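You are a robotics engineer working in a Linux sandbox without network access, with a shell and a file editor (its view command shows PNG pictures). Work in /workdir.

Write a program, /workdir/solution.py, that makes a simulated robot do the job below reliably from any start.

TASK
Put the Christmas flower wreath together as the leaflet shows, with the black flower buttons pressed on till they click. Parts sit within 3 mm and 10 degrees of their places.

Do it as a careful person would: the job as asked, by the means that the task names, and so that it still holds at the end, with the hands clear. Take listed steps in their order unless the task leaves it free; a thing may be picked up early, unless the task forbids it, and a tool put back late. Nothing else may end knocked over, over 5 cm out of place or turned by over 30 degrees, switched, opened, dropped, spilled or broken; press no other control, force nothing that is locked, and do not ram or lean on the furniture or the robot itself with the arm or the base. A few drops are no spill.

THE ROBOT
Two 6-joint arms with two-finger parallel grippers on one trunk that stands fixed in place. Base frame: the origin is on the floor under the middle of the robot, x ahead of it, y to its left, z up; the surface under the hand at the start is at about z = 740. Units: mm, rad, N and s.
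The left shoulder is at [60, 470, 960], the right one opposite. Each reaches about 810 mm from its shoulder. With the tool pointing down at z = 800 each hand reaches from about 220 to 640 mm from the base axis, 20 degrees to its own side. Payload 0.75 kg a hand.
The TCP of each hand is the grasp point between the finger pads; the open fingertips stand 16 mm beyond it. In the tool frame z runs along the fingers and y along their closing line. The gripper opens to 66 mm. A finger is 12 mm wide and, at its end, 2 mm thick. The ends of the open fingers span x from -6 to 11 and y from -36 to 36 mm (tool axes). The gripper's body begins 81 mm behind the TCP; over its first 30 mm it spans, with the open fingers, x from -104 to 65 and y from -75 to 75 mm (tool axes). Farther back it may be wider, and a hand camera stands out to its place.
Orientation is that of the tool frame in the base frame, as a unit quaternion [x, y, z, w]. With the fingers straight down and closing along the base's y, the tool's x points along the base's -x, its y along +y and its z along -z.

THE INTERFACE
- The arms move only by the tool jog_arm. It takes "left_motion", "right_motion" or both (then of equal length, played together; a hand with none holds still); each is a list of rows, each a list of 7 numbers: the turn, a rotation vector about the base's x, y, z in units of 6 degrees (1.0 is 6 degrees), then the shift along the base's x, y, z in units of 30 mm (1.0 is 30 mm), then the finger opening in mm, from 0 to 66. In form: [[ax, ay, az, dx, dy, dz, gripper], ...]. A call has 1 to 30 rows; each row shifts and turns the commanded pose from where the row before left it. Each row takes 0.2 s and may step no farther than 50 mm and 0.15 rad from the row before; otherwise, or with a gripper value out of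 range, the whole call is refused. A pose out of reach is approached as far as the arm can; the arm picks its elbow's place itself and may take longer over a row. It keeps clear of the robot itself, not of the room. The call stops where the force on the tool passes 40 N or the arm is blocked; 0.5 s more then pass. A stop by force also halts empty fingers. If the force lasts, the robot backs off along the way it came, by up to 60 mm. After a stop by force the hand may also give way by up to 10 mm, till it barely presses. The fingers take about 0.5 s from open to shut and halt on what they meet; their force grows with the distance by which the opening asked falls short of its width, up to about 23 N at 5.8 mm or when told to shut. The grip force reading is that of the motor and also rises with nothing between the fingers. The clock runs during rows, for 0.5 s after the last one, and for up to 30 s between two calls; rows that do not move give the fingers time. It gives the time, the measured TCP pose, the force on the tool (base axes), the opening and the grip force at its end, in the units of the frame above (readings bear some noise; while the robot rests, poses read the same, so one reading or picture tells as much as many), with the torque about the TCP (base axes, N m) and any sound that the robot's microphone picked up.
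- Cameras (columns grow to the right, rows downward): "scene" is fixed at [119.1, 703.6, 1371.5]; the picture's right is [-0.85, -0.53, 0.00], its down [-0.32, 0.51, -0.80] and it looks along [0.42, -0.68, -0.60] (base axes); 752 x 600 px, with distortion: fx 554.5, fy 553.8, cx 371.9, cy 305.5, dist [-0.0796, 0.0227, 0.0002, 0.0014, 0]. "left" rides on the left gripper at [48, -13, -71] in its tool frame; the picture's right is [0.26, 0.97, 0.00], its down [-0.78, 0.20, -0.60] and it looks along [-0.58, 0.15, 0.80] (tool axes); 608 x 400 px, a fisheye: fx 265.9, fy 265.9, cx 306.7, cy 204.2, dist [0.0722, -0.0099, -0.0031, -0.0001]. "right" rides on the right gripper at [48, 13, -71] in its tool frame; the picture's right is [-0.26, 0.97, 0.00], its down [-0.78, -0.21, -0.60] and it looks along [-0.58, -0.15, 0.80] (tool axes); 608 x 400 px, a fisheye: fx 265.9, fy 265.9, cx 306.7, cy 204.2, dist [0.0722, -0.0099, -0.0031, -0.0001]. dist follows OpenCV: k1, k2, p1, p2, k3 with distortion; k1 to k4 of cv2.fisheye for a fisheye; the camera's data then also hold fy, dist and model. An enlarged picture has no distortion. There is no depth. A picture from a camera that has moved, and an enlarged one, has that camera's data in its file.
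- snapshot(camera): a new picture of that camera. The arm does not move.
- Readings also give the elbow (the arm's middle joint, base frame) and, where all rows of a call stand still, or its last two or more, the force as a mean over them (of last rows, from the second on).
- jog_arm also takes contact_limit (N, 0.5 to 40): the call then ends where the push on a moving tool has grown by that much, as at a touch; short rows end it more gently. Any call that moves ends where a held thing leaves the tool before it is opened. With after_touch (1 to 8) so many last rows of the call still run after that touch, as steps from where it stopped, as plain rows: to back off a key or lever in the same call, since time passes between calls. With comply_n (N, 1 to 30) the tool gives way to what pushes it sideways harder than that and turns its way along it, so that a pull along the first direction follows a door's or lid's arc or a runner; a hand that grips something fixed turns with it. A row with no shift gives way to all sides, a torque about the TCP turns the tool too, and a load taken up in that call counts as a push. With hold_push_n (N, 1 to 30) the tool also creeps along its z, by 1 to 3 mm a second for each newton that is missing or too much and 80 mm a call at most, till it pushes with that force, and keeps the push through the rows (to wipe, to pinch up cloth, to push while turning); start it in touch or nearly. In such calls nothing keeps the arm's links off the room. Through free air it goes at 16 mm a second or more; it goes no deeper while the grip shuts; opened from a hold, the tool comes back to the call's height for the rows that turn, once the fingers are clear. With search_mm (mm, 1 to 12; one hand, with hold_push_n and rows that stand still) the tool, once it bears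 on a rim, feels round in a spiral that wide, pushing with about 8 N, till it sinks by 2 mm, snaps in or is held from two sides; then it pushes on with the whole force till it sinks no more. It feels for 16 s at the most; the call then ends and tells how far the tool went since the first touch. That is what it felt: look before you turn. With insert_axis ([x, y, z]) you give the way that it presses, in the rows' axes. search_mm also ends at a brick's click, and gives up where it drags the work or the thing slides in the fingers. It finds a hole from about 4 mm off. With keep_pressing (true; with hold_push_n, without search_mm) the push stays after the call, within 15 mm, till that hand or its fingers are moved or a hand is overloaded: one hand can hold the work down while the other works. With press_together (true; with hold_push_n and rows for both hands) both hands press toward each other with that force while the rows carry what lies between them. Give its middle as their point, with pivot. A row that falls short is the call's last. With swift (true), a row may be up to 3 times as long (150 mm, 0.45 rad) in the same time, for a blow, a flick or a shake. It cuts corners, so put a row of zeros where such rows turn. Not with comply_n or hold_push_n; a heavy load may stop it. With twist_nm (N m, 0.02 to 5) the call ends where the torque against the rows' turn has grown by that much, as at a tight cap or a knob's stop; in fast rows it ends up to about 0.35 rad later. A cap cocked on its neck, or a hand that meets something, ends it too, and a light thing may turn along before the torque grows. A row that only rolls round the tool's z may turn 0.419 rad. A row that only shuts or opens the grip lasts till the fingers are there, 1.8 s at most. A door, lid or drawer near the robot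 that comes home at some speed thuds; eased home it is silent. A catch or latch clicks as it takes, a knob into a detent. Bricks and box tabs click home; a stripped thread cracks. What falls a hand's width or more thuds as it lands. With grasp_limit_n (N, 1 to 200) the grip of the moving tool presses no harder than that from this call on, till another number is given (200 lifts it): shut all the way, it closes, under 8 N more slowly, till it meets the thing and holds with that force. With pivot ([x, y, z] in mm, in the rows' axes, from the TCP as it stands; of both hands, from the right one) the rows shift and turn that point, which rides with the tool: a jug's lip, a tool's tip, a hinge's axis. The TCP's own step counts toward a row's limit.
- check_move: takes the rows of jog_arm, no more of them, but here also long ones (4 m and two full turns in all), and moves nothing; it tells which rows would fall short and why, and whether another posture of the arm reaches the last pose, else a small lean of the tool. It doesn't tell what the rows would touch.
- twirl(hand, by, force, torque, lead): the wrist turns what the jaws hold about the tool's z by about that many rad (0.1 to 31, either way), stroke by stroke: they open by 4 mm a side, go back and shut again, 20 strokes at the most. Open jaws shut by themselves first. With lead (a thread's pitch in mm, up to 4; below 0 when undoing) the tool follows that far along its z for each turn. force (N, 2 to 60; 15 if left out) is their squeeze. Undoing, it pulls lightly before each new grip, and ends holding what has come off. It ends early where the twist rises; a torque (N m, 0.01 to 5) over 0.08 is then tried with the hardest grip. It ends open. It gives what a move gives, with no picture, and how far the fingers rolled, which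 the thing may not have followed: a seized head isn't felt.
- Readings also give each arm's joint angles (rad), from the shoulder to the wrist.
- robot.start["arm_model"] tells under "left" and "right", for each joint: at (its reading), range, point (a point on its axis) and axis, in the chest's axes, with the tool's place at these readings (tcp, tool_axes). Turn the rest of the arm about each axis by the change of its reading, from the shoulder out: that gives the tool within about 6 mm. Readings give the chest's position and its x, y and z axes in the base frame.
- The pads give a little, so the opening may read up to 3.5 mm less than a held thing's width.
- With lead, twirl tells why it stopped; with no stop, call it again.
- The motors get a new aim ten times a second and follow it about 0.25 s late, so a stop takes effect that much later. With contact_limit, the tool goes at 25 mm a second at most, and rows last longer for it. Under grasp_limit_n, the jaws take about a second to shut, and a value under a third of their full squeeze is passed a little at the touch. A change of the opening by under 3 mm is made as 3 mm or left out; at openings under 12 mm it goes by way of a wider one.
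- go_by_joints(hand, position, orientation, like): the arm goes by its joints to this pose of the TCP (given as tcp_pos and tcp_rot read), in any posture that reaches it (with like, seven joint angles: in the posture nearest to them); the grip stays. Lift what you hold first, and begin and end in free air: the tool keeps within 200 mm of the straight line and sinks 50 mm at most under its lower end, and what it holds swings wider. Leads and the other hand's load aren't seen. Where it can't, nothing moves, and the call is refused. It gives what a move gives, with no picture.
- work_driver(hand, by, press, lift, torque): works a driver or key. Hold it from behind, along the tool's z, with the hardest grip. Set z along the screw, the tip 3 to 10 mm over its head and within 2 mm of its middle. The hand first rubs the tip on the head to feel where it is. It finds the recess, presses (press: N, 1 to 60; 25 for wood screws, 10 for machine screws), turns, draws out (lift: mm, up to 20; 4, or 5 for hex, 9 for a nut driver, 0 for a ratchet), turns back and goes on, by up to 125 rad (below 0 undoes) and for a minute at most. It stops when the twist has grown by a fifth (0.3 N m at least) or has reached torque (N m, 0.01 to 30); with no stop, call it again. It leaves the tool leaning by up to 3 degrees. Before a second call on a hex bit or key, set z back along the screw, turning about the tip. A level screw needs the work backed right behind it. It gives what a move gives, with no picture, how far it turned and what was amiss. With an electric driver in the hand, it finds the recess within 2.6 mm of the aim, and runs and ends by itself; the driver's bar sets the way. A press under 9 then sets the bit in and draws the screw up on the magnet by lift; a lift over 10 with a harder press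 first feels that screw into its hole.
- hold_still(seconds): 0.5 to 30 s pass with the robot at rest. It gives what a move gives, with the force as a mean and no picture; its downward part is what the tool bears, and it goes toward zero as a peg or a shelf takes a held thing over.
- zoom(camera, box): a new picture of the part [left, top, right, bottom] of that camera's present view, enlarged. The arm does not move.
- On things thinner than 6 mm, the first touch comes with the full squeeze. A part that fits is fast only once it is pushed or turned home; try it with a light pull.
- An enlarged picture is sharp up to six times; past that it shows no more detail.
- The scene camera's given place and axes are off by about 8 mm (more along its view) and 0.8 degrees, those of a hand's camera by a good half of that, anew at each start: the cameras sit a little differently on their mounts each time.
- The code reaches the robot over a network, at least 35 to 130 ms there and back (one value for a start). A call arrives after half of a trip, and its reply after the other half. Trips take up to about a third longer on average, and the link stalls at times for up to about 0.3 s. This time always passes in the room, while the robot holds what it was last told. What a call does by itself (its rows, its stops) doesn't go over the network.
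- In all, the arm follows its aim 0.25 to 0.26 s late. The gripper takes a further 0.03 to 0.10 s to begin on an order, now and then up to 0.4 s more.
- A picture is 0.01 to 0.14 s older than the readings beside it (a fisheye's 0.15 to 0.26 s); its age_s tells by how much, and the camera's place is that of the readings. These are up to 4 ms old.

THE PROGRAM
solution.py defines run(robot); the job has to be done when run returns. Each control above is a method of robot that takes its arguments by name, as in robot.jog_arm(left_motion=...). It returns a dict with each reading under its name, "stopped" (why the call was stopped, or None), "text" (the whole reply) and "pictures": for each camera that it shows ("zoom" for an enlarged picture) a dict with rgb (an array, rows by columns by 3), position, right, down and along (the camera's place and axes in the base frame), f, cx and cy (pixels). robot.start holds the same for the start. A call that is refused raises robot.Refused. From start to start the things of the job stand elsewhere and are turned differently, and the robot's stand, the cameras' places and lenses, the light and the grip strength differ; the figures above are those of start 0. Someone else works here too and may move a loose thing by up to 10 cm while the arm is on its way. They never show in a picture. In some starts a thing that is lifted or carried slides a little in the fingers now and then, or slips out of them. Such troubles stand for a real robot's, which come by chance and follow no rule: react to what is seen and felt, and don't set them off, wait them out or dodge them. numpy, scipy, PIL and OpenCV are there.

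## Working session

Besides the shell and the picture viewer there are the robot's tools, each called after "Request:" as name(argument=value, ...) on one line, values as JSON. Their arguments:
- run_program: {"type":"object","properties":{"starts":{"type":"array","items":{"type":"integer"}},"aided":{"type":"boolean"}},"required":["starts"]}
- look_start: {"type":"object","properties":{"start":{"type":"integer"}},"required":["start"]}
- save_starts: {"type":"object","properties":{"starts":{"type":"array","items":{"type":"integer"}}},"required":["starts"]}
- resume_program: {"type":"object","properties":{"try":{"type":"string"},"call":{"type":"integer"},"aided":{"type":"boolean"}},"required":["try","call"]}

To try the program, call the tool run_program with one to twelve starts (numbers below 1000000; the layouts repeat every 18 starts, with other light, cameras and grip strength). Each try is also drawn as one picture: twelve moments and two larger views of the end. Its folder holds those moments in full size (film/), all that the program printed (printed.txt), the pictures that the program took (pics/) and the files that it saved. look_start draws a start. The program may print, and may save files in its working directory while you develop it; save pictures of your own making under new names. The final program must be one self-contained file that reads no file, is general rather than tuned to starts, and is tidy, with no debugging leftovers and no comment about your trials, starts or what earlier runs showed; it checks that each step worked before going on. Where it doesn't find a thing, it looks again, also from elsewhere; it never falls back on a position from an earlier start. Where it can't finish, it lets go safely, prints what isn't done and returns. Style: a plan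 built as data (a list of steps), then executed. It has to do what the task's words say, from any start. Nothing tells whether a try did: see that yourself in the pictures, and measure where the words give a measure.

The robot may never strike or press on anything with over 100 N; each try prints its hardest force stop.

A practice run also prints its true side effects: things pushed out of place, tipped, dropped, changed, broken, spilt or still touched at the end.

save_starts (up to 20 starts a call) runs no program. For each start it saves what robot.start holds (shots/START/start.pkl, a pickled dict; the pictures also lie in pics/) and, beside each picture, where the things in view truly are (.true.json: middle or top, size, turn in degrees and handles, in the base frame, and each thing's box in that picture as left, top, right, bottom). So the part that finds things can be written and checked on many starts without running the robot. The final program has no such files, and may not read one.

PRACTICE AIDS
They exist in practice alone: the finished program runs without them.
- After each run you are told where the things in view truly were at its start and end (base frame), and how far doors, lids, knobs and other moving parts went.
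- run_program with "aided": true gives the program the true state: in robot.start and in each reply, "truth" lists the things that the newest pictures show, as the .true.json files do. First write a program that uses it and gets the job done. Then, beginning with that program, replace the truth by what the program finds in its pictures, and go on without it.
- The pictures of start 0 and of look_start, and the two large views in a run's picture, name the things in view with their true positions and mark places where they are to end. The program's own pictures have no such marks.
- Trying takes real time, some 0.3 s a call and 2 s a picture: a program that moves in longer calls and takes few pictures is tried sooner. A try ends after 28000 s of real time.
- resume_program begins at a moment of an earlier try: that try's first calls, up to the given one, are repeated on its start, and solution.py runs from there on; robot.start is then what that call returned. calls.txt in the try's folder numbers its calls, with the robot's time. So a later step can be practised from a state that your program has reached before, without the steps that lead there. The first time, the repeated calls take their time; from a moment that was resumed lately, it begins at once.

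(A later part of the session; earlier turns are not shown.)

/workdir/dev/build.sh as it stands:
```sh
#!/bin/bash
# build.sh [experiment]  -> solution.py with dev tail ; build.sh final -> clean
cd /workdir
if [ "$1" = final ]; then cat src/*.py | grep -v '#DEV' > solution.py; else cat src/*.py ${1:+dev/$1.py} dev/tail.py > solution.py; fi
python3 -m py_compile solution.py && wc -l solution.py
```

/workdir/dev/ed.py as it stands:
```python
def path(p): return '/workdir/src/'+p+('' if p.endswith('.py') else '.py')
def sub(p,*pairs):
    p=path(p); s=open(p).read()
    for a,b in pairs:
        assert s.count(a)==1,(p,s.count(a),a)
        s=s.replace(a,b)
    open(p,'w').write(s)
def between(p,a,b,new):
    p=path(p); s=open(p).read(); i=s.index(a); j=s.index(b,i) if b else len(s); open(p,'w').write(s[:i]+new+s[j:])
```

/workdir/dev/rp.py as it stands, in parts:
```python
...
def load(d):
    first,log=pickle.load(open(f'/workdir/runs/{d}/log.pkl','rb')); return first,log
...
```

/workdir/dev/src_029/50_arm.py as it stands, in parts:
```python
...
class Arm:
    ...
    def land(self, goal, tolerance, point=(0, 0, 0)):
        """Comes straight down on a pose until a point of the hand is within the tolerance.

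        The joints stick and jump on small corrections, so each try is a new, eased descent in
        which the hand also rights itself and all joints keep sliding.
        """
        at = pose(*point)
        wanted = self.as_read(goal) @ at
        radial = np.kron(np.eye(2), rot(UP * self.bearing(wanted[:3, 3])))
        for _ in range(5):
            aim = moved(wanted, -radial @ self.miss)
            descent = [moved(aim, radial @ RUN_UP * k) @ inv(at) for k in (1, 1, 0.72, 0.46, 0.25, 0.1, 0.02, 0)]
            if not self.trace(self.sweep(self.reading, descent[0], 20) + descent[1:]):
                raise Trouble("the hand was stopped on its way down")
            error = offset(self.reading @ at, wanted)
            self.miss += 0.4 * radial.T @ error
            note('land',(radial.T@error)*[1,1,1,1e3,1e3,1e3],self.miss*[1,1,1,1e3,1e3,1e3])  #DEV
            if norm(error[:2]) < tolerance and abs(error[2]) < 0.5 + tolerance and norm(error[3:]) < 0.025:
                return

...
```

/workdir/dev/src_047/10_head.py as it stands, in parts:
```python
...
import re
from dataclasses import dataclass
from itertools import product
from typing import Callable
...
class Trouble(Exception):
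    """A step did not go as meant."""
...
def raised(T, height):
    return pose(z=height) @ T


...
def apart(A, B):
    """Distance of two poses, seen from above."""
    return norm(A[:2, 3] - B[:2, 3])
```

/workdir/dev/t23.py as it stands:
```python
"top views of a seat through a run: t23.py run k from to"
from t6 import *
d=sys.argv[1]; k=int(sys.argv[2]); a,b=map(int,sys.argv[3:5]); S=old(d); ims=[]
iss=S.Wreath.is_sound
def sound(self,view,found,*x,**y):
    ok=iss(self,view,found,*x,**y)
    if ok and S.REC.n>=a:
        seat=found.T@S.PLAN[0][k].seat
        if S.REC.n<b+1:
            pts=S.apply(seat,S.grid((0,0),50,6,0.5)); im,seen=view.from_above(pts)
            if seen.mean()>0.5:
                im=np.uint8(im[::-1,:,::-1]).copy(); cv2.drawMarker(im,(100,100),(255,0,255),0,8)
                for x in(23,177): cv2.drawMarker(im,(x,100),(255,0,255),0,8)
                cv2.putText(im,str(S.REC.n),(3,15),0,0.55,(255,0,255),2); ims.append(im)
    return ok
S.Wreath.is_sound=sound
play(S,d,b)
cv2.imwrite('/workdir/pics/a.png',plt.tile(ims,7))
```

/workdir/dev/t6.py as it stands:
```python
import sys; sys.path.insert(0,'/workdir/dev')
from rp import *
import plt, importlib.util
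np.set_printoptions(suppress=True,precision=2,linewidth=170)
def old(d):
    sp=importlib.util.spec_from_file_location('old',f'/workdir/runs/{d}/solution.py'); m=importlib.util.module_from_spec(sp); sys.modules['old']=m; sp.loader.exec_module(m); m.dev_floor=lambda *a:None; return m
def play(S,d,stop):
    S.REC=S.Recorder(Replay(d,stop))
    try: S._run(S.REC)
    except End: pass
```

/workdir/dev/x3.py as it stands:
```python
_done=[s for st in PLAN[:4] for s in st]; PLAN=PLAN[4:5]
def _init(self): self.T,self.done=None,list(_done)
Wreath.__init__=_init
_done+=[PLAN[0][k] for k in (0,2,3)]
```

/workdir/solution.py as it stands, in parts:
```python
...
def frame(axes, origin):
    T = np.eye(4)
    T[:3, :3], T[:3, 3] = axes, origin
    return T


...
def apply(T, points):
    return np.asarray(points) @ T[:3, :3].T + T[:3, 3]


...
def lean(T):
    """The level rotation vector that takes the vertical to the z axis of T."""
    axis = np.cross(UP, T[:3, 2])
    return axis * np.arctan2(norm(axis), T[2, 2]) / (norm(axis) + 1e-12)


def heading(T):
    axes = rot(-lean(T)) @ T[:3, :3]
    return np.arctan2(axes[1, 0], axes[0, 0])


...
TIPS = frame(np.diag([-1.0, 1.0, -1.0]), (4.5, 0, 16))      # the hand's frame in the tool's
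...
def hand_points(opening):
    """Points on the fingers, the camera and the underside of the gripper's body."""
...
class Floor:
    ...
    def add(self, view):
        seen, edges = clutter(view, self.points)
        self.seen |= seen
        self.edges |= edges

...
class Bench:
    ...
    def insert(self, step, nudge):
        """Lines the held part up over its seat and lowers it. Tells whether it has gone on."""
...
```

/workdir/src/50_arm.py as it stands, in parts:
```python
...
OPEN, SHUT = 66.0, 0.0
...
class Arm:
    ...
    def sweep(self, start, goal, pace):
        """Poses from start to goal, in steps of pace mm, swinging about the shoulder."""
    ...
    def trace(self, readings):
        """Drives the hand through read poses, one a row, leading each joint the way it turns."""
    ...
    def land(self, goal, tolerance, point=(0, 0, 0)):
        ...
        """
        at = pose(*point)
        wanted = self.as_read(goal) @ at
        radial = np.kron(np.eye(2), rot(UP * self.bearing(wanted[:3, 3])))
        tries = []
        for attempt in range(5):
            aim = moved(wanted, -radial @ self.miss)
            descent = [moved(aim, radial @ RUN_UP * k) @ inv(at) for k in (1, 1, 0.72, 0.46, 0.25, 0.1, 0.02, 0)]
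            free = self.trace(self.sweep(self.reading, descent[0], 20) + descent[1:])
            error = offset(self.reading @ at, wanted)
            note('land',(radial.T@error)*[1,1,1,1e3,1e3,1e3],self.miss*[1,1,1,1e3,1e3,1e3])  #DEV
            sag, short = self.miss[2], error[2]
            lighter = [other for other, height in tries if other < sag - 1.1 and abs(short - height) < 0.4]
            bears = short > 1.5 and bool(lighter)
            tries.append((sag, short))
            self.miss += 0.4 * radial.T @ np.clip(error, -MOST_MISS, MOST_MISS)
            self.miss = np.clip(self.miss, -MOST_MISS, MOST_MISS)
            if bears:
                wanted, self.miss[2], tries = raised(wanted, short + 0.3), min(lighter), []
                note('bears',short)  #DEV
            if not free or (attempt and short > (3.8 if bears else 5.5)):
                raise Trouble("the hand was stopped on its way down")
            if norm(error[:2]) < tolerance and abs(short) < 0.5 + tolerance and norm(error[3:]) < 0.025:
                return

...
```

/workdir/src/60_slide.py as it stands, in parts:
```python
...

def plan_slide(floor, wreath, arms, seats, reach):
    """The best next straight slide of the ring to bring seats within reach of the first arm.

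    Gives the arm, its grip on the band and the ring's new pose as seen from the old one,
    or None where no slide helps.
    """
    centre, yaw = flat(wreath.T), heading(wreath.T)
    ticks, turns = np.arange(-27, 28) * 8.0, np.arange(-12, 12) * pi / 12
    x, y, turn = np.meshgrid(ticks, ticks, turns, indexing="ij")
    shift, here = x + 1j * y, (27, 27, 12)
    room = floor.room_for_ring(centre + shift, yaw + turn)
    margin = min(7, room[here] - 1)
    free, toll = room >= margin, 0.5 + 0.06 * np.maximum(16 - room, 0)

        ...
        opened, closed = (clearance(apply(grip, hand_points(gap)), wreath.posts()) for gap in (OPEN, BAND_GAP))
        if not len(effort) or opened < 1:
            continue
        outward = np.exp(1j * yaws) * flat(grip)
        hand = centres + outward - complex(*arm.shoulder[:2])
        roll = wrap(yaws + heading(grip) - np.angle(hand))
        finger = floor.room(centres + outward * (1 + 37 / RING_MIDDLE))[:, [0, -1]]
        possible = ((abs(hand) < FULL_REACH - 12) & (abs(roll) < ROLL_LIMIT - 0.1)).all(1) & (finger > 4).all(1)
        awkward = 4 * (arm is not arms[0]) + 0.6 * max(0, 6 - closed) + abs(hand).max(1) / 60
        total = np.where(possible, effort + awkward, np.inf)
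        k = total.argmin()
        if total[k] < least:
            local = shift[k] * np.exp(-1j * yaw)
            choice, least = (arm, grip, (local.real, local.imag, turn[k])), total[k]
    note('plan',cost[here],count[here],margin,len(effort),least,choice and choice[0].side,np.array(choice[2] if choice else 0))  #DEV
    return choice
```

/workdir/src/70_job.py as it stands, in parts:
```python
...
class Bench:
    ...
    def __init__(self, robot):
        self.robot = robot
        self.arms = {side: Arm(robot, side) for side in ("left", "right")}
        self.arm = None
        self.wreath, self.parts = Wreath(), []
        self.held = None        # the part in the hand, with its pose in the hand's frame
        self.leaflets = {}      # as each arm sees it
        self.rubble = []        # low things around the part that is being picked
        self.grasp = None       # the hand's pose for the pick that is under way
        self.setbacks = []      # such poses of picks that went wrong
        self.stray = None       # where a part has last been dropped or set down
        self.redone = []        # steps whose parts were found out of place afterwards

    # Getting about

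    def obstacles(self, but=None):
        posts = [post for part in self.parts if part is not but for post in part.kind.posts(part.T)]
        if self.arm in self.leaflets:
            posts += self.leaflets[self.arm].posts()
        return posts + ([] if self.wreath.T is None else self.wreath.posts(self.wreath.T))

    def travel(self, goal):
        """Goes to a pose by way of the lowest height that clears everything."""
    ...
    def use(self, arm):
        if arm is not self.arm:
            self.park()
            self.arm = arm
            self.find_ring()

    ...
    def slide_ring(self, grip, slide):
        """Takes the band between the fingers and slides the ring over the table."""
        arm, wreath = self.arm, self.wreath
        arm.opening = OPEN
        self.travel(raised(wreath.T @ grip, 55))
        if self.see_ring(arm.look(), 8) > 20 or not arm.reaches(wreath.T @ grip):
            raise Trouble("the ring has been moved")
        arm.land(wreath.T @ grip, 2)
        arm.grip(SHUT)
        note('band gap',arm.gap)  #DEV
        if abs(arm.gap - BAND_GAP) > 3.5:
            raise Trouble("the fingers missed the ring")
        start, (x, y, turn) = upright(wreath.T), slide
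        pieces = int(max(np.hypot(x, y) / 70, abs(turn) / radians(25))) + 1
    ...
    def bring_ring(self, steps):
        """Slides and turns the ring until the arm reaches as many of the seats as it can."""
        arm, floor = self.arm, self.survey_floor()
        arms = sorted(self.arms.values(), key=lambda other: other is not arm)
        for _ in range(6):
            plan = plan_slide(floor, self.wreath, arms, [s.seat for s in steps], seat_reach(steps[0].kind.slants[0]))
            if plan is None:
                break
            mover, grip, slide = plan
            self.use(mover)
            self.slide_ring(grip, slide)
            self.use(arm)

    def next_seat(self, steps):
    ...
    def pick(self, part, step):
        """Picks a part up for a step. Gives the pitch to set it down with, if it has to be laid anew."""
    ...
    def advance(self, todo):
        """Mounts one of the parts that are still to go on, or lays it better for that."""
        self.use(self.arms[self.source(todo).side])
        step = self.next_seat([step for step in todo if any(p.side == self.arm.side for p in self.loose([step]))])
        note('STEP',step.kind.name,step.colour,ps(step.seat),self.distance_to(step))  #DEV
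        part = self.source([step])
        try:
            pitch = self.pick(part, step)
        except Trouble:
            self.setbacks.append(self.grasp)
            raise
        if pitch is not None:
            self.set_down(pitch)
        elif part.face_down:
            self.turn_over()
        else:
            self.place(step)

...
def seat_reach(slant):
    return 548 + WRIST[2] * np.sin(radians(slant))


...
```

View /workdir/pics/a.png

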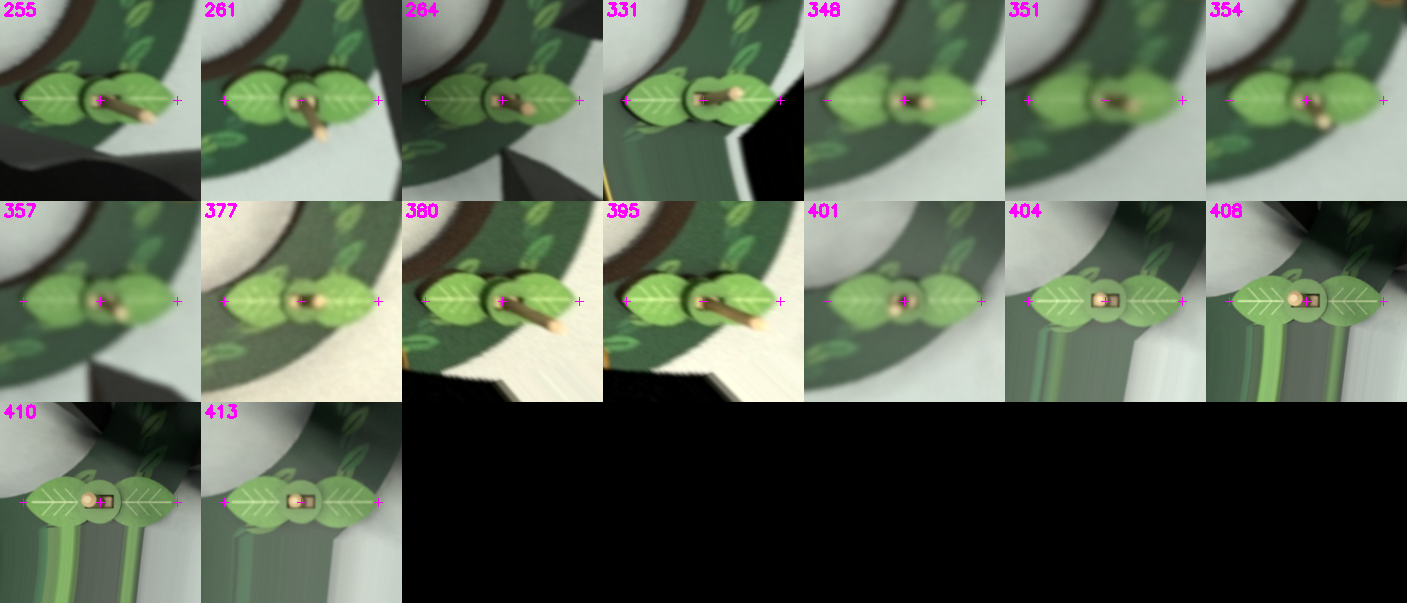

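```bash
cd /workdir/dev && python3 t23.py 050_start504 2 413 570 | tail -2; awk -F'[][ ]' '$2>=461 && $2<=492' ../runs/050_start504/notes.txt | grep -E 'sink|land|misfit' | cut -c1-120
```

```text
[462 674] land [-2.15  0.03 -2.37  2.24  8.55 -2.83] [ 1.26  0.26  1.53 -0.25 -3.72  1.35]
[463 677] land [-0.49  0.2  -0.12  0.46 -1.51 -0.08] [ 0.4   0.27  0.59  0.65 -0.3   0.21]
[464 677] misfit [-0.39  0.3  20.23] [ 0.09 -0.1   0.05]
[465 678] sink 9.00 -1.08
[466 680] sink 13.41 1.11
[467 681] sink 17.82 5.31
[468 681] misfit [0.04 0.7  7.86] [-0.17 -0.17  0.1 ]
[473 687] land [-0.4   0.11 -0.82  1.19 -0.62 -1.48] [ 0.21  0.35  0.54  0.83 -0.91  0.18]
[474 687] misfit [ 0.01  0.08 20.05] [ 0.02  0.02 -0.02]
[475 689] sink 9.00 0.50
[476 690] sink 13.35 1.45
[477 692] sink 17.70 5.50
[478 692] misfit [0.24 0.58 7.76] [ 0.07 -0.08 -0.02]
[483 699] land [-0.29 -0.39 -1.1   1.15  0.18 -3.01] [ 0.05  0.4   0.21  1.31 -1.15 -0.41]
[484 702] land [ 0.72 -0.14  1.17 -6.86 -2.04  2.56] [-0.07  0.24 -0.23  1.77 -1.08 -1.61]
[485 704] land [-0.03  0.19  0.1   3.11  0.21  1.28] [ 0.22  0.18  0.24 -0.97 -1.9  -0.59]
[486 704] misfit [-0.04  0.   20.97] [0.48 0.23 0.  ]
[487 706] sink 9.00 1.30
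[488 707] sink 13.66 5.76
[489 707] misfit [-1.11  0.56 13.33] [0.71 0.19 0.18]
```

View /workdir/pics/a.png

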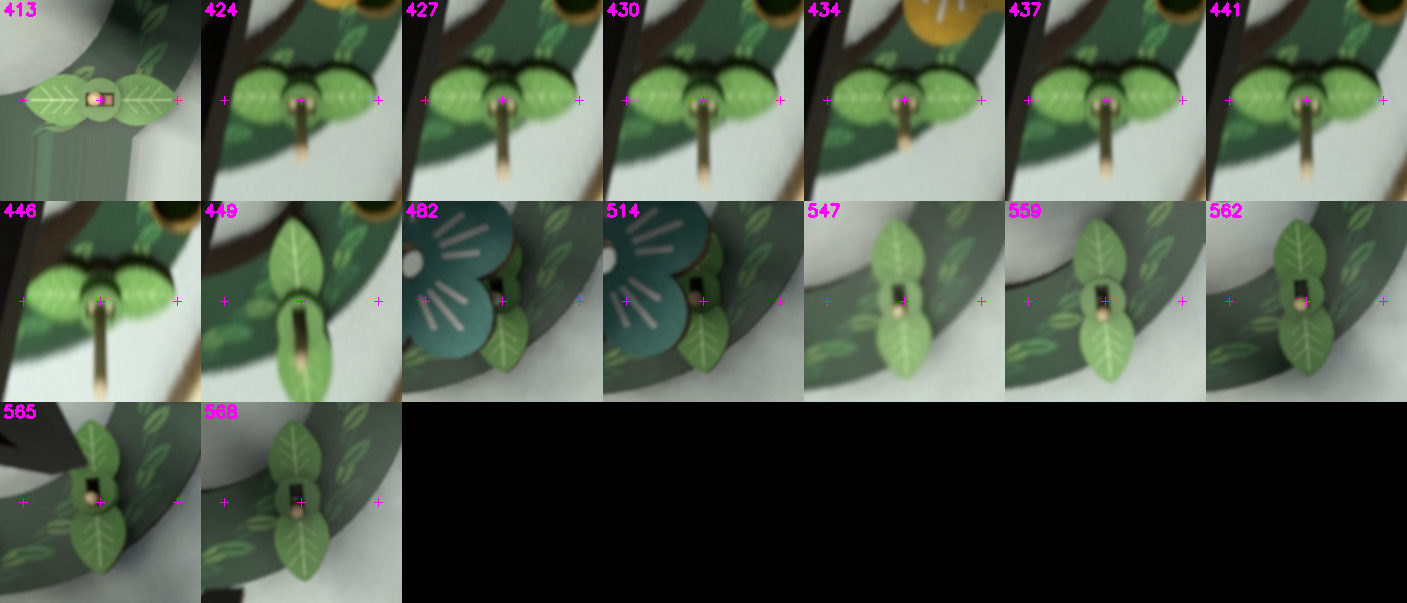

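```bash
cd /workdir && awk -F'[][ ]' '$2>=660 && $2<=830' runs/050_start519/notes.txt | grep -E 'STEP|sink|misfit|held|TROUBLE|CHECK collar|see|set down' | cut -c1-120 | head -80; for s in 511:397 514:338; do n=${s#*:}; awk -F'[][ ]' -v n=$n '$2>=n-10 && $2<=n' runs/050_start${s%:*}/notes.txt | grep -v -E 'ring|CHECK' | cut -c1-150; done
```

```text
[689 982] STEP collar None [68.94 68.94  0.    0.    0.   45.  ] 543.66
[692 987] see [ 360.18 -124.35  756.25    0.01    0.25   50.53] 0.70 [0.18 0.17 0.49 0.01 0.01 0.  ]
[701 1001] held [-1.37 -0.15 -2.25  0.24  0.75 -0.25] 0.69 gap 47.90
[705 1009] held [-1.42 -0.15 -2.13  0.13  0.85 -0.26] 0.69 gap 47.90
[705 1009] misfit [ 0.06 -0.7  19.97] [-0.26  0.19 -0.13]
[706 1010] sink 9.00 0.60
[707 1012] sink 13.32 3.12
[708 1013] sink 17.64 6.74
[709 1013] held [-1.37 -0.2   0.22  0.08 17.41  0.07] 0.58 gap 47.50
[709 1013] misfit [-0.12  0.29 11.05] [-14.52   8.37   0.08]
[713 1018] held [-1.26 -0.3   0.45 -0.16 19.1   0.14] 0.65 gap 47.70
[718 1028] held [-1.56 -0.21  0.74  0.09 19.58  0.19] 0.66 gap 47.70
[721 1031] held [-1.36 -0.29  0.47  0.02 19.37  0.08] 0.59 gap 47.70
[723 1034] held [-1.58 -0.22  0.76  0.11 19.57  0.14] 0.67 gap 47.70
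[726 1037] held [-1.49 -0.26  0.63  0.1  19.53  0.11] 0.68 gap 47.70
[729 1042] held [-1.58 -0.24  0.77  0.11 19.56  0.12] 0.64 gap 47.70
[732 1045] held [-1.35 -0.25  0.6   0.09 19.14  0.21] 0.64 gap 47.70
[734 1048] held [-1.55 -0.24  0.72  0.14 19.48  0.12] 0.65 gap 47.70
[737 1051] held [-1.36 -0.32  0.49 -0.02 19.32  0.01] 0.60 gap 47.70
[739 1054] held [-1.59 -0.24  0.77  0.13 19.49  0.08] 0.67 gap 47.70
[739 1054] misfit [ 0.44 -0.11 20.8 ] [-0.25  0.16 -0.05]
[740 1055] sink 9.00 3.70
[741 1057] sink 13.60 6.60
[742 1057] held [-1.36 -0.25  1.23  0.27 24.83 -0.01] 0.64 gap 47.90
[742 1057] misfit [ 0.93  0.66 14.31] [-4.61  2.81 -0.12]
[743 1058] TROUBLE the collar does not go on
[753 1073] set down -24.83 [ 420.27 -511.75  739.52  -24.83    0.    -90.  ] [ 420.   -510.    740.07    0.     -0.    -
[759 1086] sink 6.00 5.32
[779 1119] CHECK collar [-0.09 -0.72 -0.12 -0.01  0.46 -0.22] 0.44 122
[779 1119] CHECK collar [ 0.21  0.75 -0.56  0.39 -0.17 -0.25] 0.49 132
[779 1119] STEP collar None [68.94 68.94  0.    0.    0.   45.  ] 543.13
[782 1126] see [ 419.29 -509.98  743.91    1.16    0.15   29.06] 0.71 [0.18 0.13 0.43 0.01 0.01 0.  ]
[790 1141] held [ 0.5  -0.18 -1.62  1.08  0.76 60.18] 0.67 gap 46.80
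[795 1152] held [ 0.51 -0.15 -1.41  1.26  0.16 60.18] 0.69 gap 46.80
[795 1152] misfit [-0.04  0.27 19.93] [ 0.4   0.22 -0.3 ]
[796 1153] sink 9.00 0.69
[797 1154] sink 13.31 0.91
[798 1156] sink 17.62 0.82
[799 1157] sink 21.93 2.52
[800 1157] held [ 0.47 -0.14 -1.28  1.31  0.31 60.19] 0.57 gap 46.80
[800 1157] misfit [0.55 0.31 0.11] [ 0.5   0.14 -0.4 ]
[803 1160] CHECK collar [-0.66 -0.17 -0.46 -0.05 -0.26 -0.41] 0.51 136
[388 564] REVIEW
[391 568] STEP button None [ -0.  -97.5  16.    0.    0.  -90. ] 487.01
[391 568] pose cost 0.54 None
[394 573] found button None [334.99 334.86 737.27   0.02   0.04   0.13] 0.99
[395 573] ways [ 0.86  0.85  0.83  0.86  0.85  0.86  0.85  0.83  0.54  0.54  0.54  0.54  1.    1.    1.    1.    1.    1.    1.    1.   -1.   -1.   -1
[395 573] see [334.46 335.11 740.3    0.36  -1.15  -3.49] 0.86 [0.08 0.06 0.27 0.01 0.01 0.08]
[395 573] pose cost 0.76 None
[396 578] land [ 0.58  0.33  1.   -0.3  -4.61  2.63] [ 0.36  0.55  0.93  1.8   2.24 -2.4 ]
[397 578] slid? 0.02 0.05
[397 578] at grip [-1.57  1.23 -1.12] [ 0.08  0.1  -0.08] 0.02
[397 578] TROUBLE the button is not between the fingers
[328 480] found button None [328.49 280.03 737.27  -0.03   0.04   0.04] 0.98
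[329 480] ways [ 0.84  0.83  0.85  0.84  0.83  0.83  0.83  0.83  0.53  0.53  0.53  0.53  1.    1.    1.    1.    1.    1.    1.    1.   -1.   -1.   -1
[329 480] see [327.77 280.18 740.38  -0.28  -0.8  -10.12] 0.85 [0.09 0.06 0.29 0.01 0.01 0.07]
[329 480] pose cost 2.19 None
[332 484] found button None [328.97 279.25 736.32  -0.01  -0.     0.31] 0.96
[333 484] ways [ 0.79  0.79  0.79  0.79  0.79  0.79  0.79  0.8   0.51  0.52  0.51  0.52  1.    1.    1.    1.    1.    1.    1.    1.   -1.   -1.   -1
[333 484] see [328.53 280.13 740.57  -0.82  -0.66   0.78] 0.80 [0.08 0.07 0.31 0.01 0.01 0.08]
[333 484] pose cost 0.93 None
[334 489] land [ 0.69  0.94  2.83 -4.53 -1.24  0.57] [-0.11  0.61 -0.19  4.08 -0.35 -1.43]
[335 491] land [ 0.57 -1.7   0.44 -4.71  0.75  0.61] [ 0.17  0.99  0.94  2.27 -0.84 -1.2 ]
[336 494] land [ 1.27 -0.66  0.93  4.01 -6.45 -0.6 ] [ 0.39  0.31  1.12  0.38 -0.55 -0.96]
[337 496] land [ 0.28 -0.18  1.43 -2.54 -1.06  0.56] [ 0.9   0.04  1.49  1.98 -3.13 -1.2 ]
[338 496] slid? 0.04 0.05
[338 496] at grip [-0.34  0.87 -1.87] [ 0.07 -0.06  0.06] 0.04
[338 496] TROUBLE the button is not between the fingers
```

```bash
cd /workdir && cat > dev/t24.py <<'E'
import pickle,glob,numpy as np,sys,re
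sys.path.insert(0,'/workdir')
from solution import *
np.set_printoptions(suppress=True,precision=2,linewidth=170)
bad=[];good=[]
for f in sorted(glob.glob('/workdir/runs/0[345]*_start*/log.pkl')):
    try: first,log=pickle.load(open(f,'rb'))
    except Exception: continue
    for i,(name,k,r) in enumerate(log):
        if name!='jog_arm' or isinstance(r,str): continue
        side='left' if 'left_motion' in k else 'right'
        T=frame(Rotation.from_quat(r[side+'_tcp_rot']).as_matrix(),r[side+'_tcp_pos'])@TIPS
        why=[r[a] for a in r if 'out of reach' in a]
        if why: bad.append((f[14:26],i+1,side,T,why[0],r[side+'_elbow'],r[side+'_joint angles']))
        else: good.append((f[14:26],i+1,side,T,'',r[side+'_elbow'],r[side+'_joint angles']))
pickle.dump((bad,good),open('/workdir/dev/reach.pkl','wb'))
for b in bad: print(b[0],b[1],b[2],b[3][:3,3].round(),round(np.degrees(heading(b[3]))),np.degrees(lean(b[3]))[:2].round(),b[4][:90])
print(len(good))
E
python3 dev/t24.py
```

```text
032_start139 74 left [262. -20. 737.] -89 [ 4. -3.] row 1 (row 1: the arm would meet the robot's body; short by 5.0 mm and 0.07 rad)
032_start139 76 left [262. -20. 737.] -89 [ 4. -3.] row 1 (row 1: the arm would meet the robot's body; short by 13.0 mm and 0.105 rad)
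032_start139 90 left [239.  70. 745.] -125 [ 4. -3.] row 5 (row 5: the arm would meet the robot's body; short by 13.0 mm and 0.035 rad)
047_start427 307 left [256.  14. 740.] 68 [ 2. -3.] row 5 (row 5: the arm would meet the robot's body; short by 4.0 mm and 0.035 rad)
047_start427 309 left [256.  14. 740.] 68 [ 2. -3.] row 1 (row 1: the arm would meet the robot's body; short by 12.0 mm and 0.052 rad)
050_start517 187 left [237. -19. 739.] -73 [ 3. -3.] row 2 (row 2: the arm would meet the robot's body; short by 3.0 mm and 0.035 rad)
050_start517 336 left [261.  24. 743.] -114 [ 3. -3.] row 4 (row 4: the arm would meet the robot's body; short by 4.0 mm and 0.035 rad)
050_start517 338 left [260.  23. 743.] -113 [ 3. -4.] row 1 (row 1: the arm would meet the robot's body; short by 13.0 mm and 0.087 rad)
050_start517 560 left [251.   9. 750.] -98 [ 3. -4.] row 7 (row 7: the arm would meet the robot's body; short by 4.0 mm and 0.0 rad)
050_start517 593 left [252.   8. 751.] -98 [ 3. -4.] row 6 (row 6: the arm would meet the robot's body; short by 4.0 mm and 0.0 rad)
42547
```

```bash
cd /workdir && cat > dev/t25.py <<'E'
import pickle,numpy as np,sys
sys.path.insert(0,'/workdir')
from solution import *
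np.set_printoptions(suppress=True,precision=2,linewidth=170)
bad,good=pickle.load(open('/workdir/dev/reach.pkl','rb'))
P=hand_points(48)
def row(b):
    T=b[3]; p=apply(T,P); return (b[0],b[1],b[2],T[:3,3].round(),round(np.degrees(heading(T))),np.degrees(lean(T))[:2].round(),'minx %.0f'%p[:,0].min(),np.array(b[5]))
for b in bad: print(*row(b))
print()
g=[b for b in good if b[3][0,3]<285 and abs(b[3][1,3])<200 and b[3][2,3]<770]
seen=set()
for b in sorted(g,key=lambda b:b[3][0,3]):
    key=(b[0],b[2],round(b[3][0,3]/12),round(b[3][1,3]/20),round(np.degrees(heading(b[3]))/20))
    if key in seen: continue
    seen.add(key); print(*row(b))
E
python3 dev/t25.py | head -90
```

```text
032_start139 74 left [262. -20. 737.] -89 [ 4. -3.] minx 181 [ 155.8  211.  1091.9]
032_start139 76 left [262. -20. 737.] -89 [ 4. -3.] minx 180 [ 155.8  211.  1091.9]
032_start139 90 left [239.  70. 745.] -125 [ 4. -3.] minx 111 [ 144.1  258.1 1163.2]
047_start427 307 left [256.  14. 740.] 68 [ 2. -3.] minx 160 [ 155.   235.2 1131. ]
047_start427 309 left [256.  14. 740.] 68 [ 2. -3.] minx 160 [ 155.   235.2 1131. ]
050_start517 187 left [237. -19. 739.] -73 [ 3. -3.] minx 143 [ 145.1  214.1 1103.9]
050_start517 336 left [261.  24. 743.] -114 [ 3. -3.] minx 143 [ 155.1  233.9 1130. ]
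050_start517 338 left [260.  23. 743.] -113 [ 3. -4.] minx 143 [ 154.2  233.9 1130. ]
050_start517 560 left [251.   9. 750.] -98 [ 3. -4.] minx 156 [ 149.   230.  1126.8]
050_start517 593 left [252.   8. 751.] -98 [ 3. -4.] minx 157 [ 149.9  228.9 1126. ]

050_start517 130 left [228. -25. 753.] -109 [ 2. -3.] minx 117 [ 137.2  216.  1111. ]
039_start319 157 left [230. -29. 759.] -107 [ 2. -3.] minx 123 [ 139.   214.  1107.9]
036_start215 641 right [231.  12. 766.] 67 [2. 5.] minx 146 [ 154.  -232.9 1129. ]
047_start427 134 left [232. -25. 751.] -107 [ 2. -3.] minx 123 [ 140.2  214.  1107.9]
032_start143 557 right [233.  20. 759.] 69 [2. 5.] minx 150 [ 156.  -227.1 1118.9]
036_start211 126 left [233. -28. 751.] -107 [ 2. -3.] minx 126 [ 140.9  213.1 1105.1]
032_start139 153 left [234. -35. 750.] -102 [ 2. -3.] minx 133 [ 141.1  209.  1098.1]
050_start521 667 right [234.  51. 749.] 98 [0. 5.] minx 153 [ 156. -206. 1081.]
050_start521 669 right [234.  49. 749.] 97 [1. 5.] minx 154 [ 157.  -207.1 1083. ]
032_start139 147 left [234. -34. 770.] -102 [ 2. -3.] minx 133 [ 139.1  213.7 1106.9]
032_start143 684 right [237. -35. 748.] -58 [2. 4.] minx 150 [ 159.1 -256.  1154. ]
050_start521 671 right [238.  48. 751.] 96 [1. 5.] minx 160 [ 158.  -208.  1083.9]
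047_start427 193 left [239.   4. 740.] -87 [ 3. -3.] minx 156 [ 145.9  224.9 1120.9]
047_start427 191 left [240. -31. 740.] -65 [ 3. -3.] minx 141 [ 146.   208.  1091.9]
050_start521 665 right [241.  20. 749.] 117 [1. 4.] minx 132 [ 158.  -222.  1109.8]
036_start211 180 left [241.   2. 740.] -89 [ 3. -3.] minx 160 [ 146.   224.  1120.1]
039_start319 253 left [241. -32. 741.] -64 [ 3. -3.] minx 143 [ 146.9  208.1 1091.1]
050_start517 185 left [241. -26. 740.] -68 [ 3. -3.] minx 144 [ 147.   210.9 1097.1]
050_start521 699 right [242.  14. 759.] 87 [2. 5.] minx 172 [ 160.  -229.9 1120. ]
036_start211 178 left [242. -32. 740.] -65 [ 3. -3.] minx 144 [ 147.9  208.  1089.8]
039_start319 255 left [243.   4. 741.] -87 [ 3. -3.] minx 161 [ 148.1  224.1 1119.9]
036_start215 593 right [245. -57. 750.] -44 [2. 4.] minx 157 [ 163. -267. 1164.]
036_start215 561 right [245.  46. 748.] 80 [-0.  5.] minx 168 [ 163.  -207.3 1078. ]
032_start139 92 left [246.  69. 746.] -124 [ 3. -3.] minx 118 [ 146.   259.  1164.1]
036_start215 585 right [247. -57. 750.] -43 [2. 4.] minx 159 [ 163.9 -268.  1164. ]
032_start139 201 left [247. -37. 737.] -59 [ 3. -4.] minx 146 [ 150.1  203.  1080. ]
036_start215 723 right [248. -49. 749.] -47 [2. 4.] minx 159 [ 164.  -264.1 1161.1]
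032_start139 205 left [250.  21. 742.] -108 [ 2. -4.] minx 139 [ 148.   236.  1135.9]
050_start521 807 right [250.  26. 747.] 97 [1. 5.] minx 171 [ 164.9 -219.  1100. ]
032_start143 628 right [251.  -1. 758.] 88 [1. 5.] minx 182 [ 164.2 -236.  1127.1]
050_start521 748 right [251.  -1. 747.] 121 [1. 4.] minx 139 [ 163.9 -232.9 1123.1]
050_start517 561 left [251.   9. 750.] -98 [ 3. -4.] minx 156 [ 149.1  229.  1126.8]
050_start517 356 left [251.   9. 742.] 81 [ 3. -2.] minx 165 [ 154.   233.2 1129. ]
050_start517 184 left [252. -55. 738.] -44 [ 3. -3.] minx 152 [ 153.1  197.2 1061.1]
036_start199 604 left [252. 159. 744.] -30 [-0.  2.] minx 166 [ 165.1  309.9 1197.9]
036_start215 559 right [252.  17. 748.] 105 [1. 4.] minx 160 [ 165.  -223.2 1108.1]
032_start139 832 right [254.  18. 757.] 80 [ 1. -1.] minx 169 [ 155.9 -225.  1115.9]
050_start521 809 right [254. -11. 747.] 115 [1. 5.] minx 149 [ 166.1 -239.  1130.1]
050_start517 189 left [255.  37. 747.] -117 [ 2. -3.] minx 135 [ 153.   244.2 1144.1]
036_start211 294 left [255.   1. 740.] 72 [ 2. -3.] minx 161 [ 155.1  228.9 1122. ]
032_start139 203 left [255.  -6. 738.] -82 [ 3. -4.] minx 165 [ 151.9  218.7 1108.9]
039_start319 418 left [255.  21. 737.] 73 [ 2. -3.] minx 161 [ 154.9  236.9 1134. ]
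039_start319 250 left [255. -59. 736.] -41 [ 3. -3.] minx 156 [ 155.   194.  1051.2]
047_start427 195 left [255.  37. 740.] -111 [ 3. -3.] minx 142 [ 154.   239.8 1138.8]
047_start427 189 left [256. -59. 740.] -41 [ 3. -3.] minx 156 [ 154.   195.  1055.1]
047_start427 311 left [256.  13. 740.] 68 [ 2. -3.] minx 159 [ 155.   235.2 1131. ]
039_start319 543 right [257.  27. 763.] -3 [ 1. -0.] minx 189 [ 159.  -225.  1114.9]
050_start517 74 left [258. -43. 737.] -64 [ 4. -3.] minx 158 [ 155.   199.8 1068. ]
036_start211 175 left [258. -60. 738.] -42 [ 3. -3.] minx 158 [ 155.9  194.9 1051.9]
036_start211 182 left [258.  38. 740.] -113 [ 3. -3.] minx 142 [ 155.1  241.  1140.2]
036_start211 177 left [258. -60. 739.] -42 [ 3. -3.] minx 158 [ 156.   194.  1052.2]
047_start419 512 right [259.  30. 757.] 74 [2. 1.] minx 171 [ 161.  -222.1 1108.2]
050_start521 663 right [259.  -7. 748.] 137 [1. 4.] minx 136 [ 165.8 -236.9 1126.7]
047_start419 509 right [259.  30. 767.] 74 [2. 1.] minx 172 [ 159.9 -225.  1112.1]
039_start319 257 left [259.  36. 741.] -112 [ 4. -3.] minx 145 [ 155.   239.  1136.9]
032_start131 627 right [259.  33. 757.] 77 [2. 0.] minx 173 [ 161.  -221.  1105.9]
032_start139 78 left [260. -21. 737.] -89 [ 3. -3.] minx 178 [ 155.   211.  1091.1]
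036_start211 75 left [260. -49. 736.] -56 [ 4. -3.] minx 160 [ 158.   196.9 1059. ]
050_start517 340 left [260.  23. 743.] -113 [ 3. -4.] minx 144 [ 154.2  233.9 1130. ]
047_start427 510 left [260.  -6. 768.] -70 [ 4. -3.] minx 165 [ 155.   225.  1115.9]
039_start319 75 left [261. -49. 736.] -56 [ 3. -4.] minx 159 [ 156.   198.1 1060.9]
047_start427 74 left [261. -49. 736.] -56 [ 3. -3.] minx 160 [ 157.3  198.  1060. ]
039_start319 77 left [261. -64. 736.] -31 [ 3. -3.] minx 166 [ 158.1  192.  1040.9]
039_start319 763 left [261. -16. 738.] -85 [ 3. -3.] minx 176 [ 155.9  213.9 1098. ]
032_start139 200 left [261. -64. 738.] -37 [ 3. -3.] minx 163 [ 158.   191.1 1040.1]
050_start517 354 left [261.  42. 742.] 60 [ 3. -2.] minx 164 [ 161.1  248.  1145.2]
032_start139 341 left [262.  -8. 740.] 78 [ 2. -3.] minx 170 [ 156.9  224.  1113.9]
047_start427 720 right [262. -41. 744.] -85 [ 1. -1.] minx 181 [ 162.1 -256.2 1153.8]
047_start427 382 left [262.  -8. 766.] -137 [ 3. -3.] minx 126 [ 152.1  227.  1121.1]
047_start427 534 left [262. -11. 741.] -97 [ 3. -4.] minx 168 [ 154.9  216.9 1102.9]
032_start139 567 left [262.   3. 769.] -61 [ 4. -2.] minx 164 [ 156.9  229.9 1123. ]
050_start521 811 right [262. -43. 747.] 136 [1. 4.] minx 140 [ 168.9 -255.  1148.1]
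047_start427 76 left [263. -63. 736.] -31 [ 3. -3.] minx 168 [ 159.2  192.1 1040.9]
032_start139 588 left [263. -40. 738.] -79 [ 3. -3.] minx 172 [ 156.9  202.7 1073. ]
036_start211 505 left [263. -28. 739.] -85 [ 3. -3.] minx 178 [ 157.   209.  1086.1]
050_start517 506 left [264.  49. 770.] -63 [ 4. -2.] minx 167 [ 157.1  254.8 1155.1]
032_start143 587 right [264.  15. 746.] -76 [2. 5.] minx 185 [ 173.  -230.1 1111.8]
039_start319 711 left [264.  26. 768.] -66 [ 4. -2.] minx 168 [ 158.   242.  1140.1]
047_start427 531 left [264. -47. 737.] -74 [ 3. -3.] minx 170 [ 157.9  199.  1061. ]Traceback (most recent call last):
  File "/workdir/dev/t25.py", line 16, in <module>
    seen.add(key); print(*row(b))
                   ~~~~~^^^^^^^^^
BrokenPipeError: [Errno 32] Broken pipe
```

```bash
cd /workdir && cp -r src dev/src_050 && python3 - <<'E'
import sys; sys.path.insert(0,'dev')
from ed import *
sub('50_arm',
("""            free = self.trace(self.sweep(self.reading, descent[0], 20) + descent[1:])
""","""            if not self.trace(self.sweep(self.reading, descent[0], 20) + descent[1:]):
                raise Trouble("the hand was stopped on its way down")
"""),
("""            if not free or (attempt and short > (3.8 if bears else 5.5)):
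                raise Trouble("the hand was stopped on its way down")
""","""            if attempt and short > (3.8 if bears else 5.5):
                raise Trouble("the hand does not get down far enough")
"""))
sub('60_slide',
("def plan_slide(floor, wreath, arms, seats, reach):","def plan_slide(floor, wreath, arms, seats, reach, setbacks):"),
("""    or None where no slide helps.
""","""    or None where no slide helps. Grips at the hand poses in setbacks are shunned.
"""),
("""        awkward = 4 * (arm is not arms[0]) + 0.6 * max(0, 6 - closed) + abs(hand).max(1) / 60
""","""        tried = sum(apart(wreath.T @ grip, T) < 12 for T in setbacks)
        awkward = 4 * (arm is not arms[0]) + 6 * tried + 0.6 * max(0, 6 - closed) + abs(hand).max(1) / 60
"""))
sub('70_job',
("""        self.grasp = None       # the hand's pose for the pick that is under way
        self.setbacks = []      # such poses of picks that went wrong
""","""        self.grasp = None       # the hand's pose for the grip that is under way
        self.setbacks = []      # such poses of grips that went wrong
"""),
("""        for _ in range(6):
            plan = plan_slide(floor, self.wreath, arms, [s.seat for s in steps], seat_reach(steps[0].kind.slants[0]))
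            if plan is None:
                break
            mover, grip, slide = plan
            self.use(mover)
            self.slide_ring(grip, slide)
            self.use(arm)
""","""        seats, reach = [step.seat for step in steps], seat_reach(steps[0].kind.slants[0])
        for _ in range(6):
            plan = plan_slide(floor, self.wreath, arms, seats, reach, self.setbacks)
            if plan is None:
                break
            mover, grip, slide = plan
            self.use(mover)
            with self.noting_setback():
                self.slide_ring(grip, slide)
            self.use(arm)
"""),
("""        arm.opening = OPEN
        self.travel(raised(wreath.T @ grip, 55))
""","""        arm.opening, self.grasp = OPEN, wreath.T @ grip
        self.travel(raised(self.grasp, 55))
"""),
("""        try:
            pitch = self.pick(part, step)
        except Trouble:
            self.setbacks.append(self.grasp)
            raise
""","""        with self.noting_setback():
            pitch = self.pick(part, step)
"""),
("""    # Getting about
""","""    @contextmanager
    def noting_setback(self):
        \"\"\"Remembers the grip that is under way if it goes wrong, so that another one is tried.\"\"\"
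        try:
            yield
        except Trouble:
            self.setbacks.append(self.grasp)
            raise

    # Getting about
"""))
sub('10_head',("from dataclasses import dataclass\n","from contextlib import contextmanager\nfrom dataclasses import dataclass\n"))
E
dev/build.sh; cat dev/stage.sh; grep -n 'plan_slide' dev/*.py | head -3; sed -n 553,560p runs/050_start517/calls.txt | cut -c1-100; grep -n '^5[3-5][0-9]' runs/050_start517/calls.txt | cut -c1-80 | head -5;  awk -F'[][ ]' '$2>=490 && $2<=556' runs/050_start517/notes.txt | grep -E 'STEP|CHECK|HEARD' | tail; grep -E 'STEP' runs/050_start517/notes.txt
```

```text
2158 solution.py
#!/bin/bash
# stage.sh a b : build with PLAN[a:b], earlier stages taken as done
cd /workdir
cat > dev/x3.py <<EOF
_done=[s for st in PLAN[:$1] for s in st]; PLAN=PLAN[$1:$2]
def _init(self): self.T,self.done=None,list(_done)
Wreath.__init__=_init
$3
EOF
dev/build.sh x3
dev/solution_032.py:1184:def plan_slide(floor, wreath, arms, seats, reach):
dev/solution_032.py:1463:            plan = plan_slide(floor, self.wreath, arms, [s.seat for s in steps], seat_reach(steps[0].kind.slants[0]))
553 816.4 s snapshot
554 819.5 s jog_arm
555 820.3 s go_by_joints
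556 820.4 s snapshot
557 823.9 s jog_arm
558 824.6 s go_by_joints
559 824.7 s snapshot
560 826.9 s jog_arm
530:530 791.3 s snapshot
531:531 791.3 s zoom
532:532 792.8 s jog_arm
533:533 794.2 s jog_arm
534:534 794.2 s snapshot
[504 748] HEARD snap
[507 752] STEP button None [ 0.  97.5 16.   0.   0.  90. ] 519.50
[538 797] HEARD snap
[80 109] STEP leaf pair None [ -97.5    0.     0.     0.     0.  -130. ] 429.15
[110 158] STEP leaf pair None [ -0.  -97.5   0.    0.    0.  -40. ] 515.95
[135 196] STEP leaf pair None [  0.   97.5   0.    0.    0.  140. ] 550.44
[197 285] STEP leaf pair None [97.5  0.   0.   0.   0.  50. ] 506.98
[231 339] STEP flower yellow [ -0.  -97.5   8.    0.    0.  -90. ] 498.73
[266 395] STEP flower pink [97.5  0.   8.   0.   0.   0. ] 505.21
[360 529] STEP flower teal [-97.5   0.    8.    0.    0.  180. ] 470.55
[389 579] STEP flower orange [ 0.  97.5  8.   0.   0.  90. ] 520.57
[419 624] STEP button None [-97.5   0.   16.    0.    0.  180. ] 469.52
[452 677] STEP button None [-97.5   0.   16.    0.    0.  180. ] 469.52
[480 719] STEP button None [-97.5   0.   16.    0.    0.  180. ] 469.52
[507 752] STEP button None [ 0.  97.5 16.   0.   0.  90. ] 519.50
[668 973] STEP button None [97.5  0.  16.   0.   0.   0. ] 512.02
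[696 1013] STEP button None [ -0.  -97.5  16.    0.    0.  -90. ] 527.06
[724 1058] STEP button None [ -0.  -97.5  16.    0.    0.  -90. ] 527.06
[753 1100] STEP collar None [68.94 68.94  0.    0.    0.   45.  ] 478.15
[775 1133] STEP collar None [-68.94  68.94   0.     0.     0.   135.  ] 531.63
[833 1219] STEP collar None [ 68.94 -68.94   0.     0.     0.   -45.  ] 430.09
[856 1254] STEP collar None [ -68.94  -68.94    0.      0.      0.   -135.  ] 526.49
[882 1291] STEP candle None [-68.94  68.94   0.     0.     0.   135.  ] 623.99
[906 1333] STEP candle None [68.94 68.94  0.    0.    0.   45.  ] 546.04
[930 1374] STEP candle None [ -68.94  -68.94    0.      0.      0.   -135.  ] 524.74
[950 1404] STEP candle None [ 68.94 -68.94   0.     0.     0.   -45.  ] 431.07
```

```bash
cd /workdir && dev/build.sh final && grep -n -E 'note\(|DEV|dev_floor|open\(|pickle|print' solution.py; awk 'length>120{print FNR": "length}' solution.py; grep -n '#' solution.py | grep -v -- '-----' | cut -c1-170; tail -c 300 solution.py | cat -A | tail -5
```

```text
2080 solution.py
656:    """Tells a button from a cup's hollow, a shadow or a print: it is grey, on a lighter ground.
828:        """For rows of x, y and yaw: how much lighter the paper shows than the printed rings."""
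2003:            print(f"The {self.arm.side} arm is not parked, because {trouble}.")
2074:        print(f"Stopped, because {trouble}.")
2078:        print(f"Not mounted: {step.colour or 'a'} {step.kind.name}")
2080:        print("The wreath is complete.")
22:TABLE, BOARD, STAND = 740.0, 748.0, 756.0      # heights at which parts rest
100:# A model maps the camera's place, in the thing's frame, to rows of visible edge points:
101:# point, tangent, outward normal, colour step from outside to inside (zero: any), weight.
478:    quality: float = 0.0    # share of the visible model edges that were found
479:    support: float = 0.0    # their number
487:FINE, SHARP = (1.2, 0.7, 0.4, 0.3, 0.3), (0.2, 0.15, 0.15)      # slacks in mm, round by round
579:    least: float            # quality of fit that tells it from other things
580:    symmetry: int           # 0: round
581:    discs: tuple            # its shape from above: x and radius of each disc
583:    rests: tuple            # heights of its underside where it may lie, the usual one first
584:    grips: tuple            # upright poses of the hand on it
585:    width: float            # between the fingers
586:    slants: tuple = (0,)    # degrees by which the hand may lean back to reach it
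587:    bore: float = 0         # radius of a hole that the camera can look through
588:    hover: float = 40       # how far above it the fingertips wait for a close look
589:    aside: float = 0        # how far beside the usual grip it can also be held
590:    tips: tuple = ()        # pitches of the hand, in degrees, to take it lying and to leave it standing
648:    side: str = None        # the arm whose camera gave its pose
870:TIPS = frame(np.diag([-1.0, 1.0, -1.0]), (4.5, 0, 16))      # the hand's frame in the tool's
871:WRIST = np.array([4.5, 0, 216.0])                           # the wrist's middle in the hand's frame
872:FINE_REACH, FULL_REACH, ARM_LENGTH = 576.0, 588.0, 606.0    # from the shoulder to the wrist
873:FARTHEST = 720.0                                            # from the shoulder to a part, with a leaning hand
876:RUN_UP = np.array([0, 0, 28, 0.03, 0.010, 0])               # outward, sideways, up, and the turns about these
937:    # Kinematics
995:    # Moving
1107:    # Looking
1185:BAND_GAP = RING_OUTER - RING_INNER - 1.5       # the opening read with the band between the pads
1293:    seat: np.ndarray        # the part's pose on the ring
1294:    entry: float            # height of the peg or cup that it goes over
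1307:# The leaflet's stages in their order; pegs count anticlockwise from the bow.
1321:PITCH_RANGE = radians([-42, 33])    # of a hand close above the table
1322:MEETING = (380, 0, 1100)            # where one hand passes a part to the other
1323:NUDGES = [(0, 0), (0, 0), (1.3, 0), (-1.3, 0), (0, 1), (0, -1)]     # of the aim, try by try, to put a part on
1324:PATIENCE = 16                       # rounds of work that may pass without a part going on
1335:        self.held = None        # the part in the hand, with its pose in the hand's frame
1336:        self.leaflets = {}      # as each arm sees it
1337:        self.rubble = []        # low things around the part that is being picked
1338:        self.grasp = None       # the hand's pose for the grip that is under way
1339:        self.setbacks = []      # such poses of grips that went wrong
1340:        self.stray = None       # where a part has last been dropped or set down
1341:        self.redone = []        # steps whose parts were found out of place afterwards
1352:    # Getting about
1413:    # The ring
1552:    # Loose parts
1716:                    break       # it may be hidden from here: the grip will tell
1819:    # Mounting
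1959:    # The course of the work
    missing = [step for stage in PLAN for step in stage if step not in bench.wreath.done]$
    for step in missing:$
        print(f"Not mounted: {step.colour or 'a'} {step.kind.name}")$
    if not missing:$
        print("The wreath is complete.")$
```

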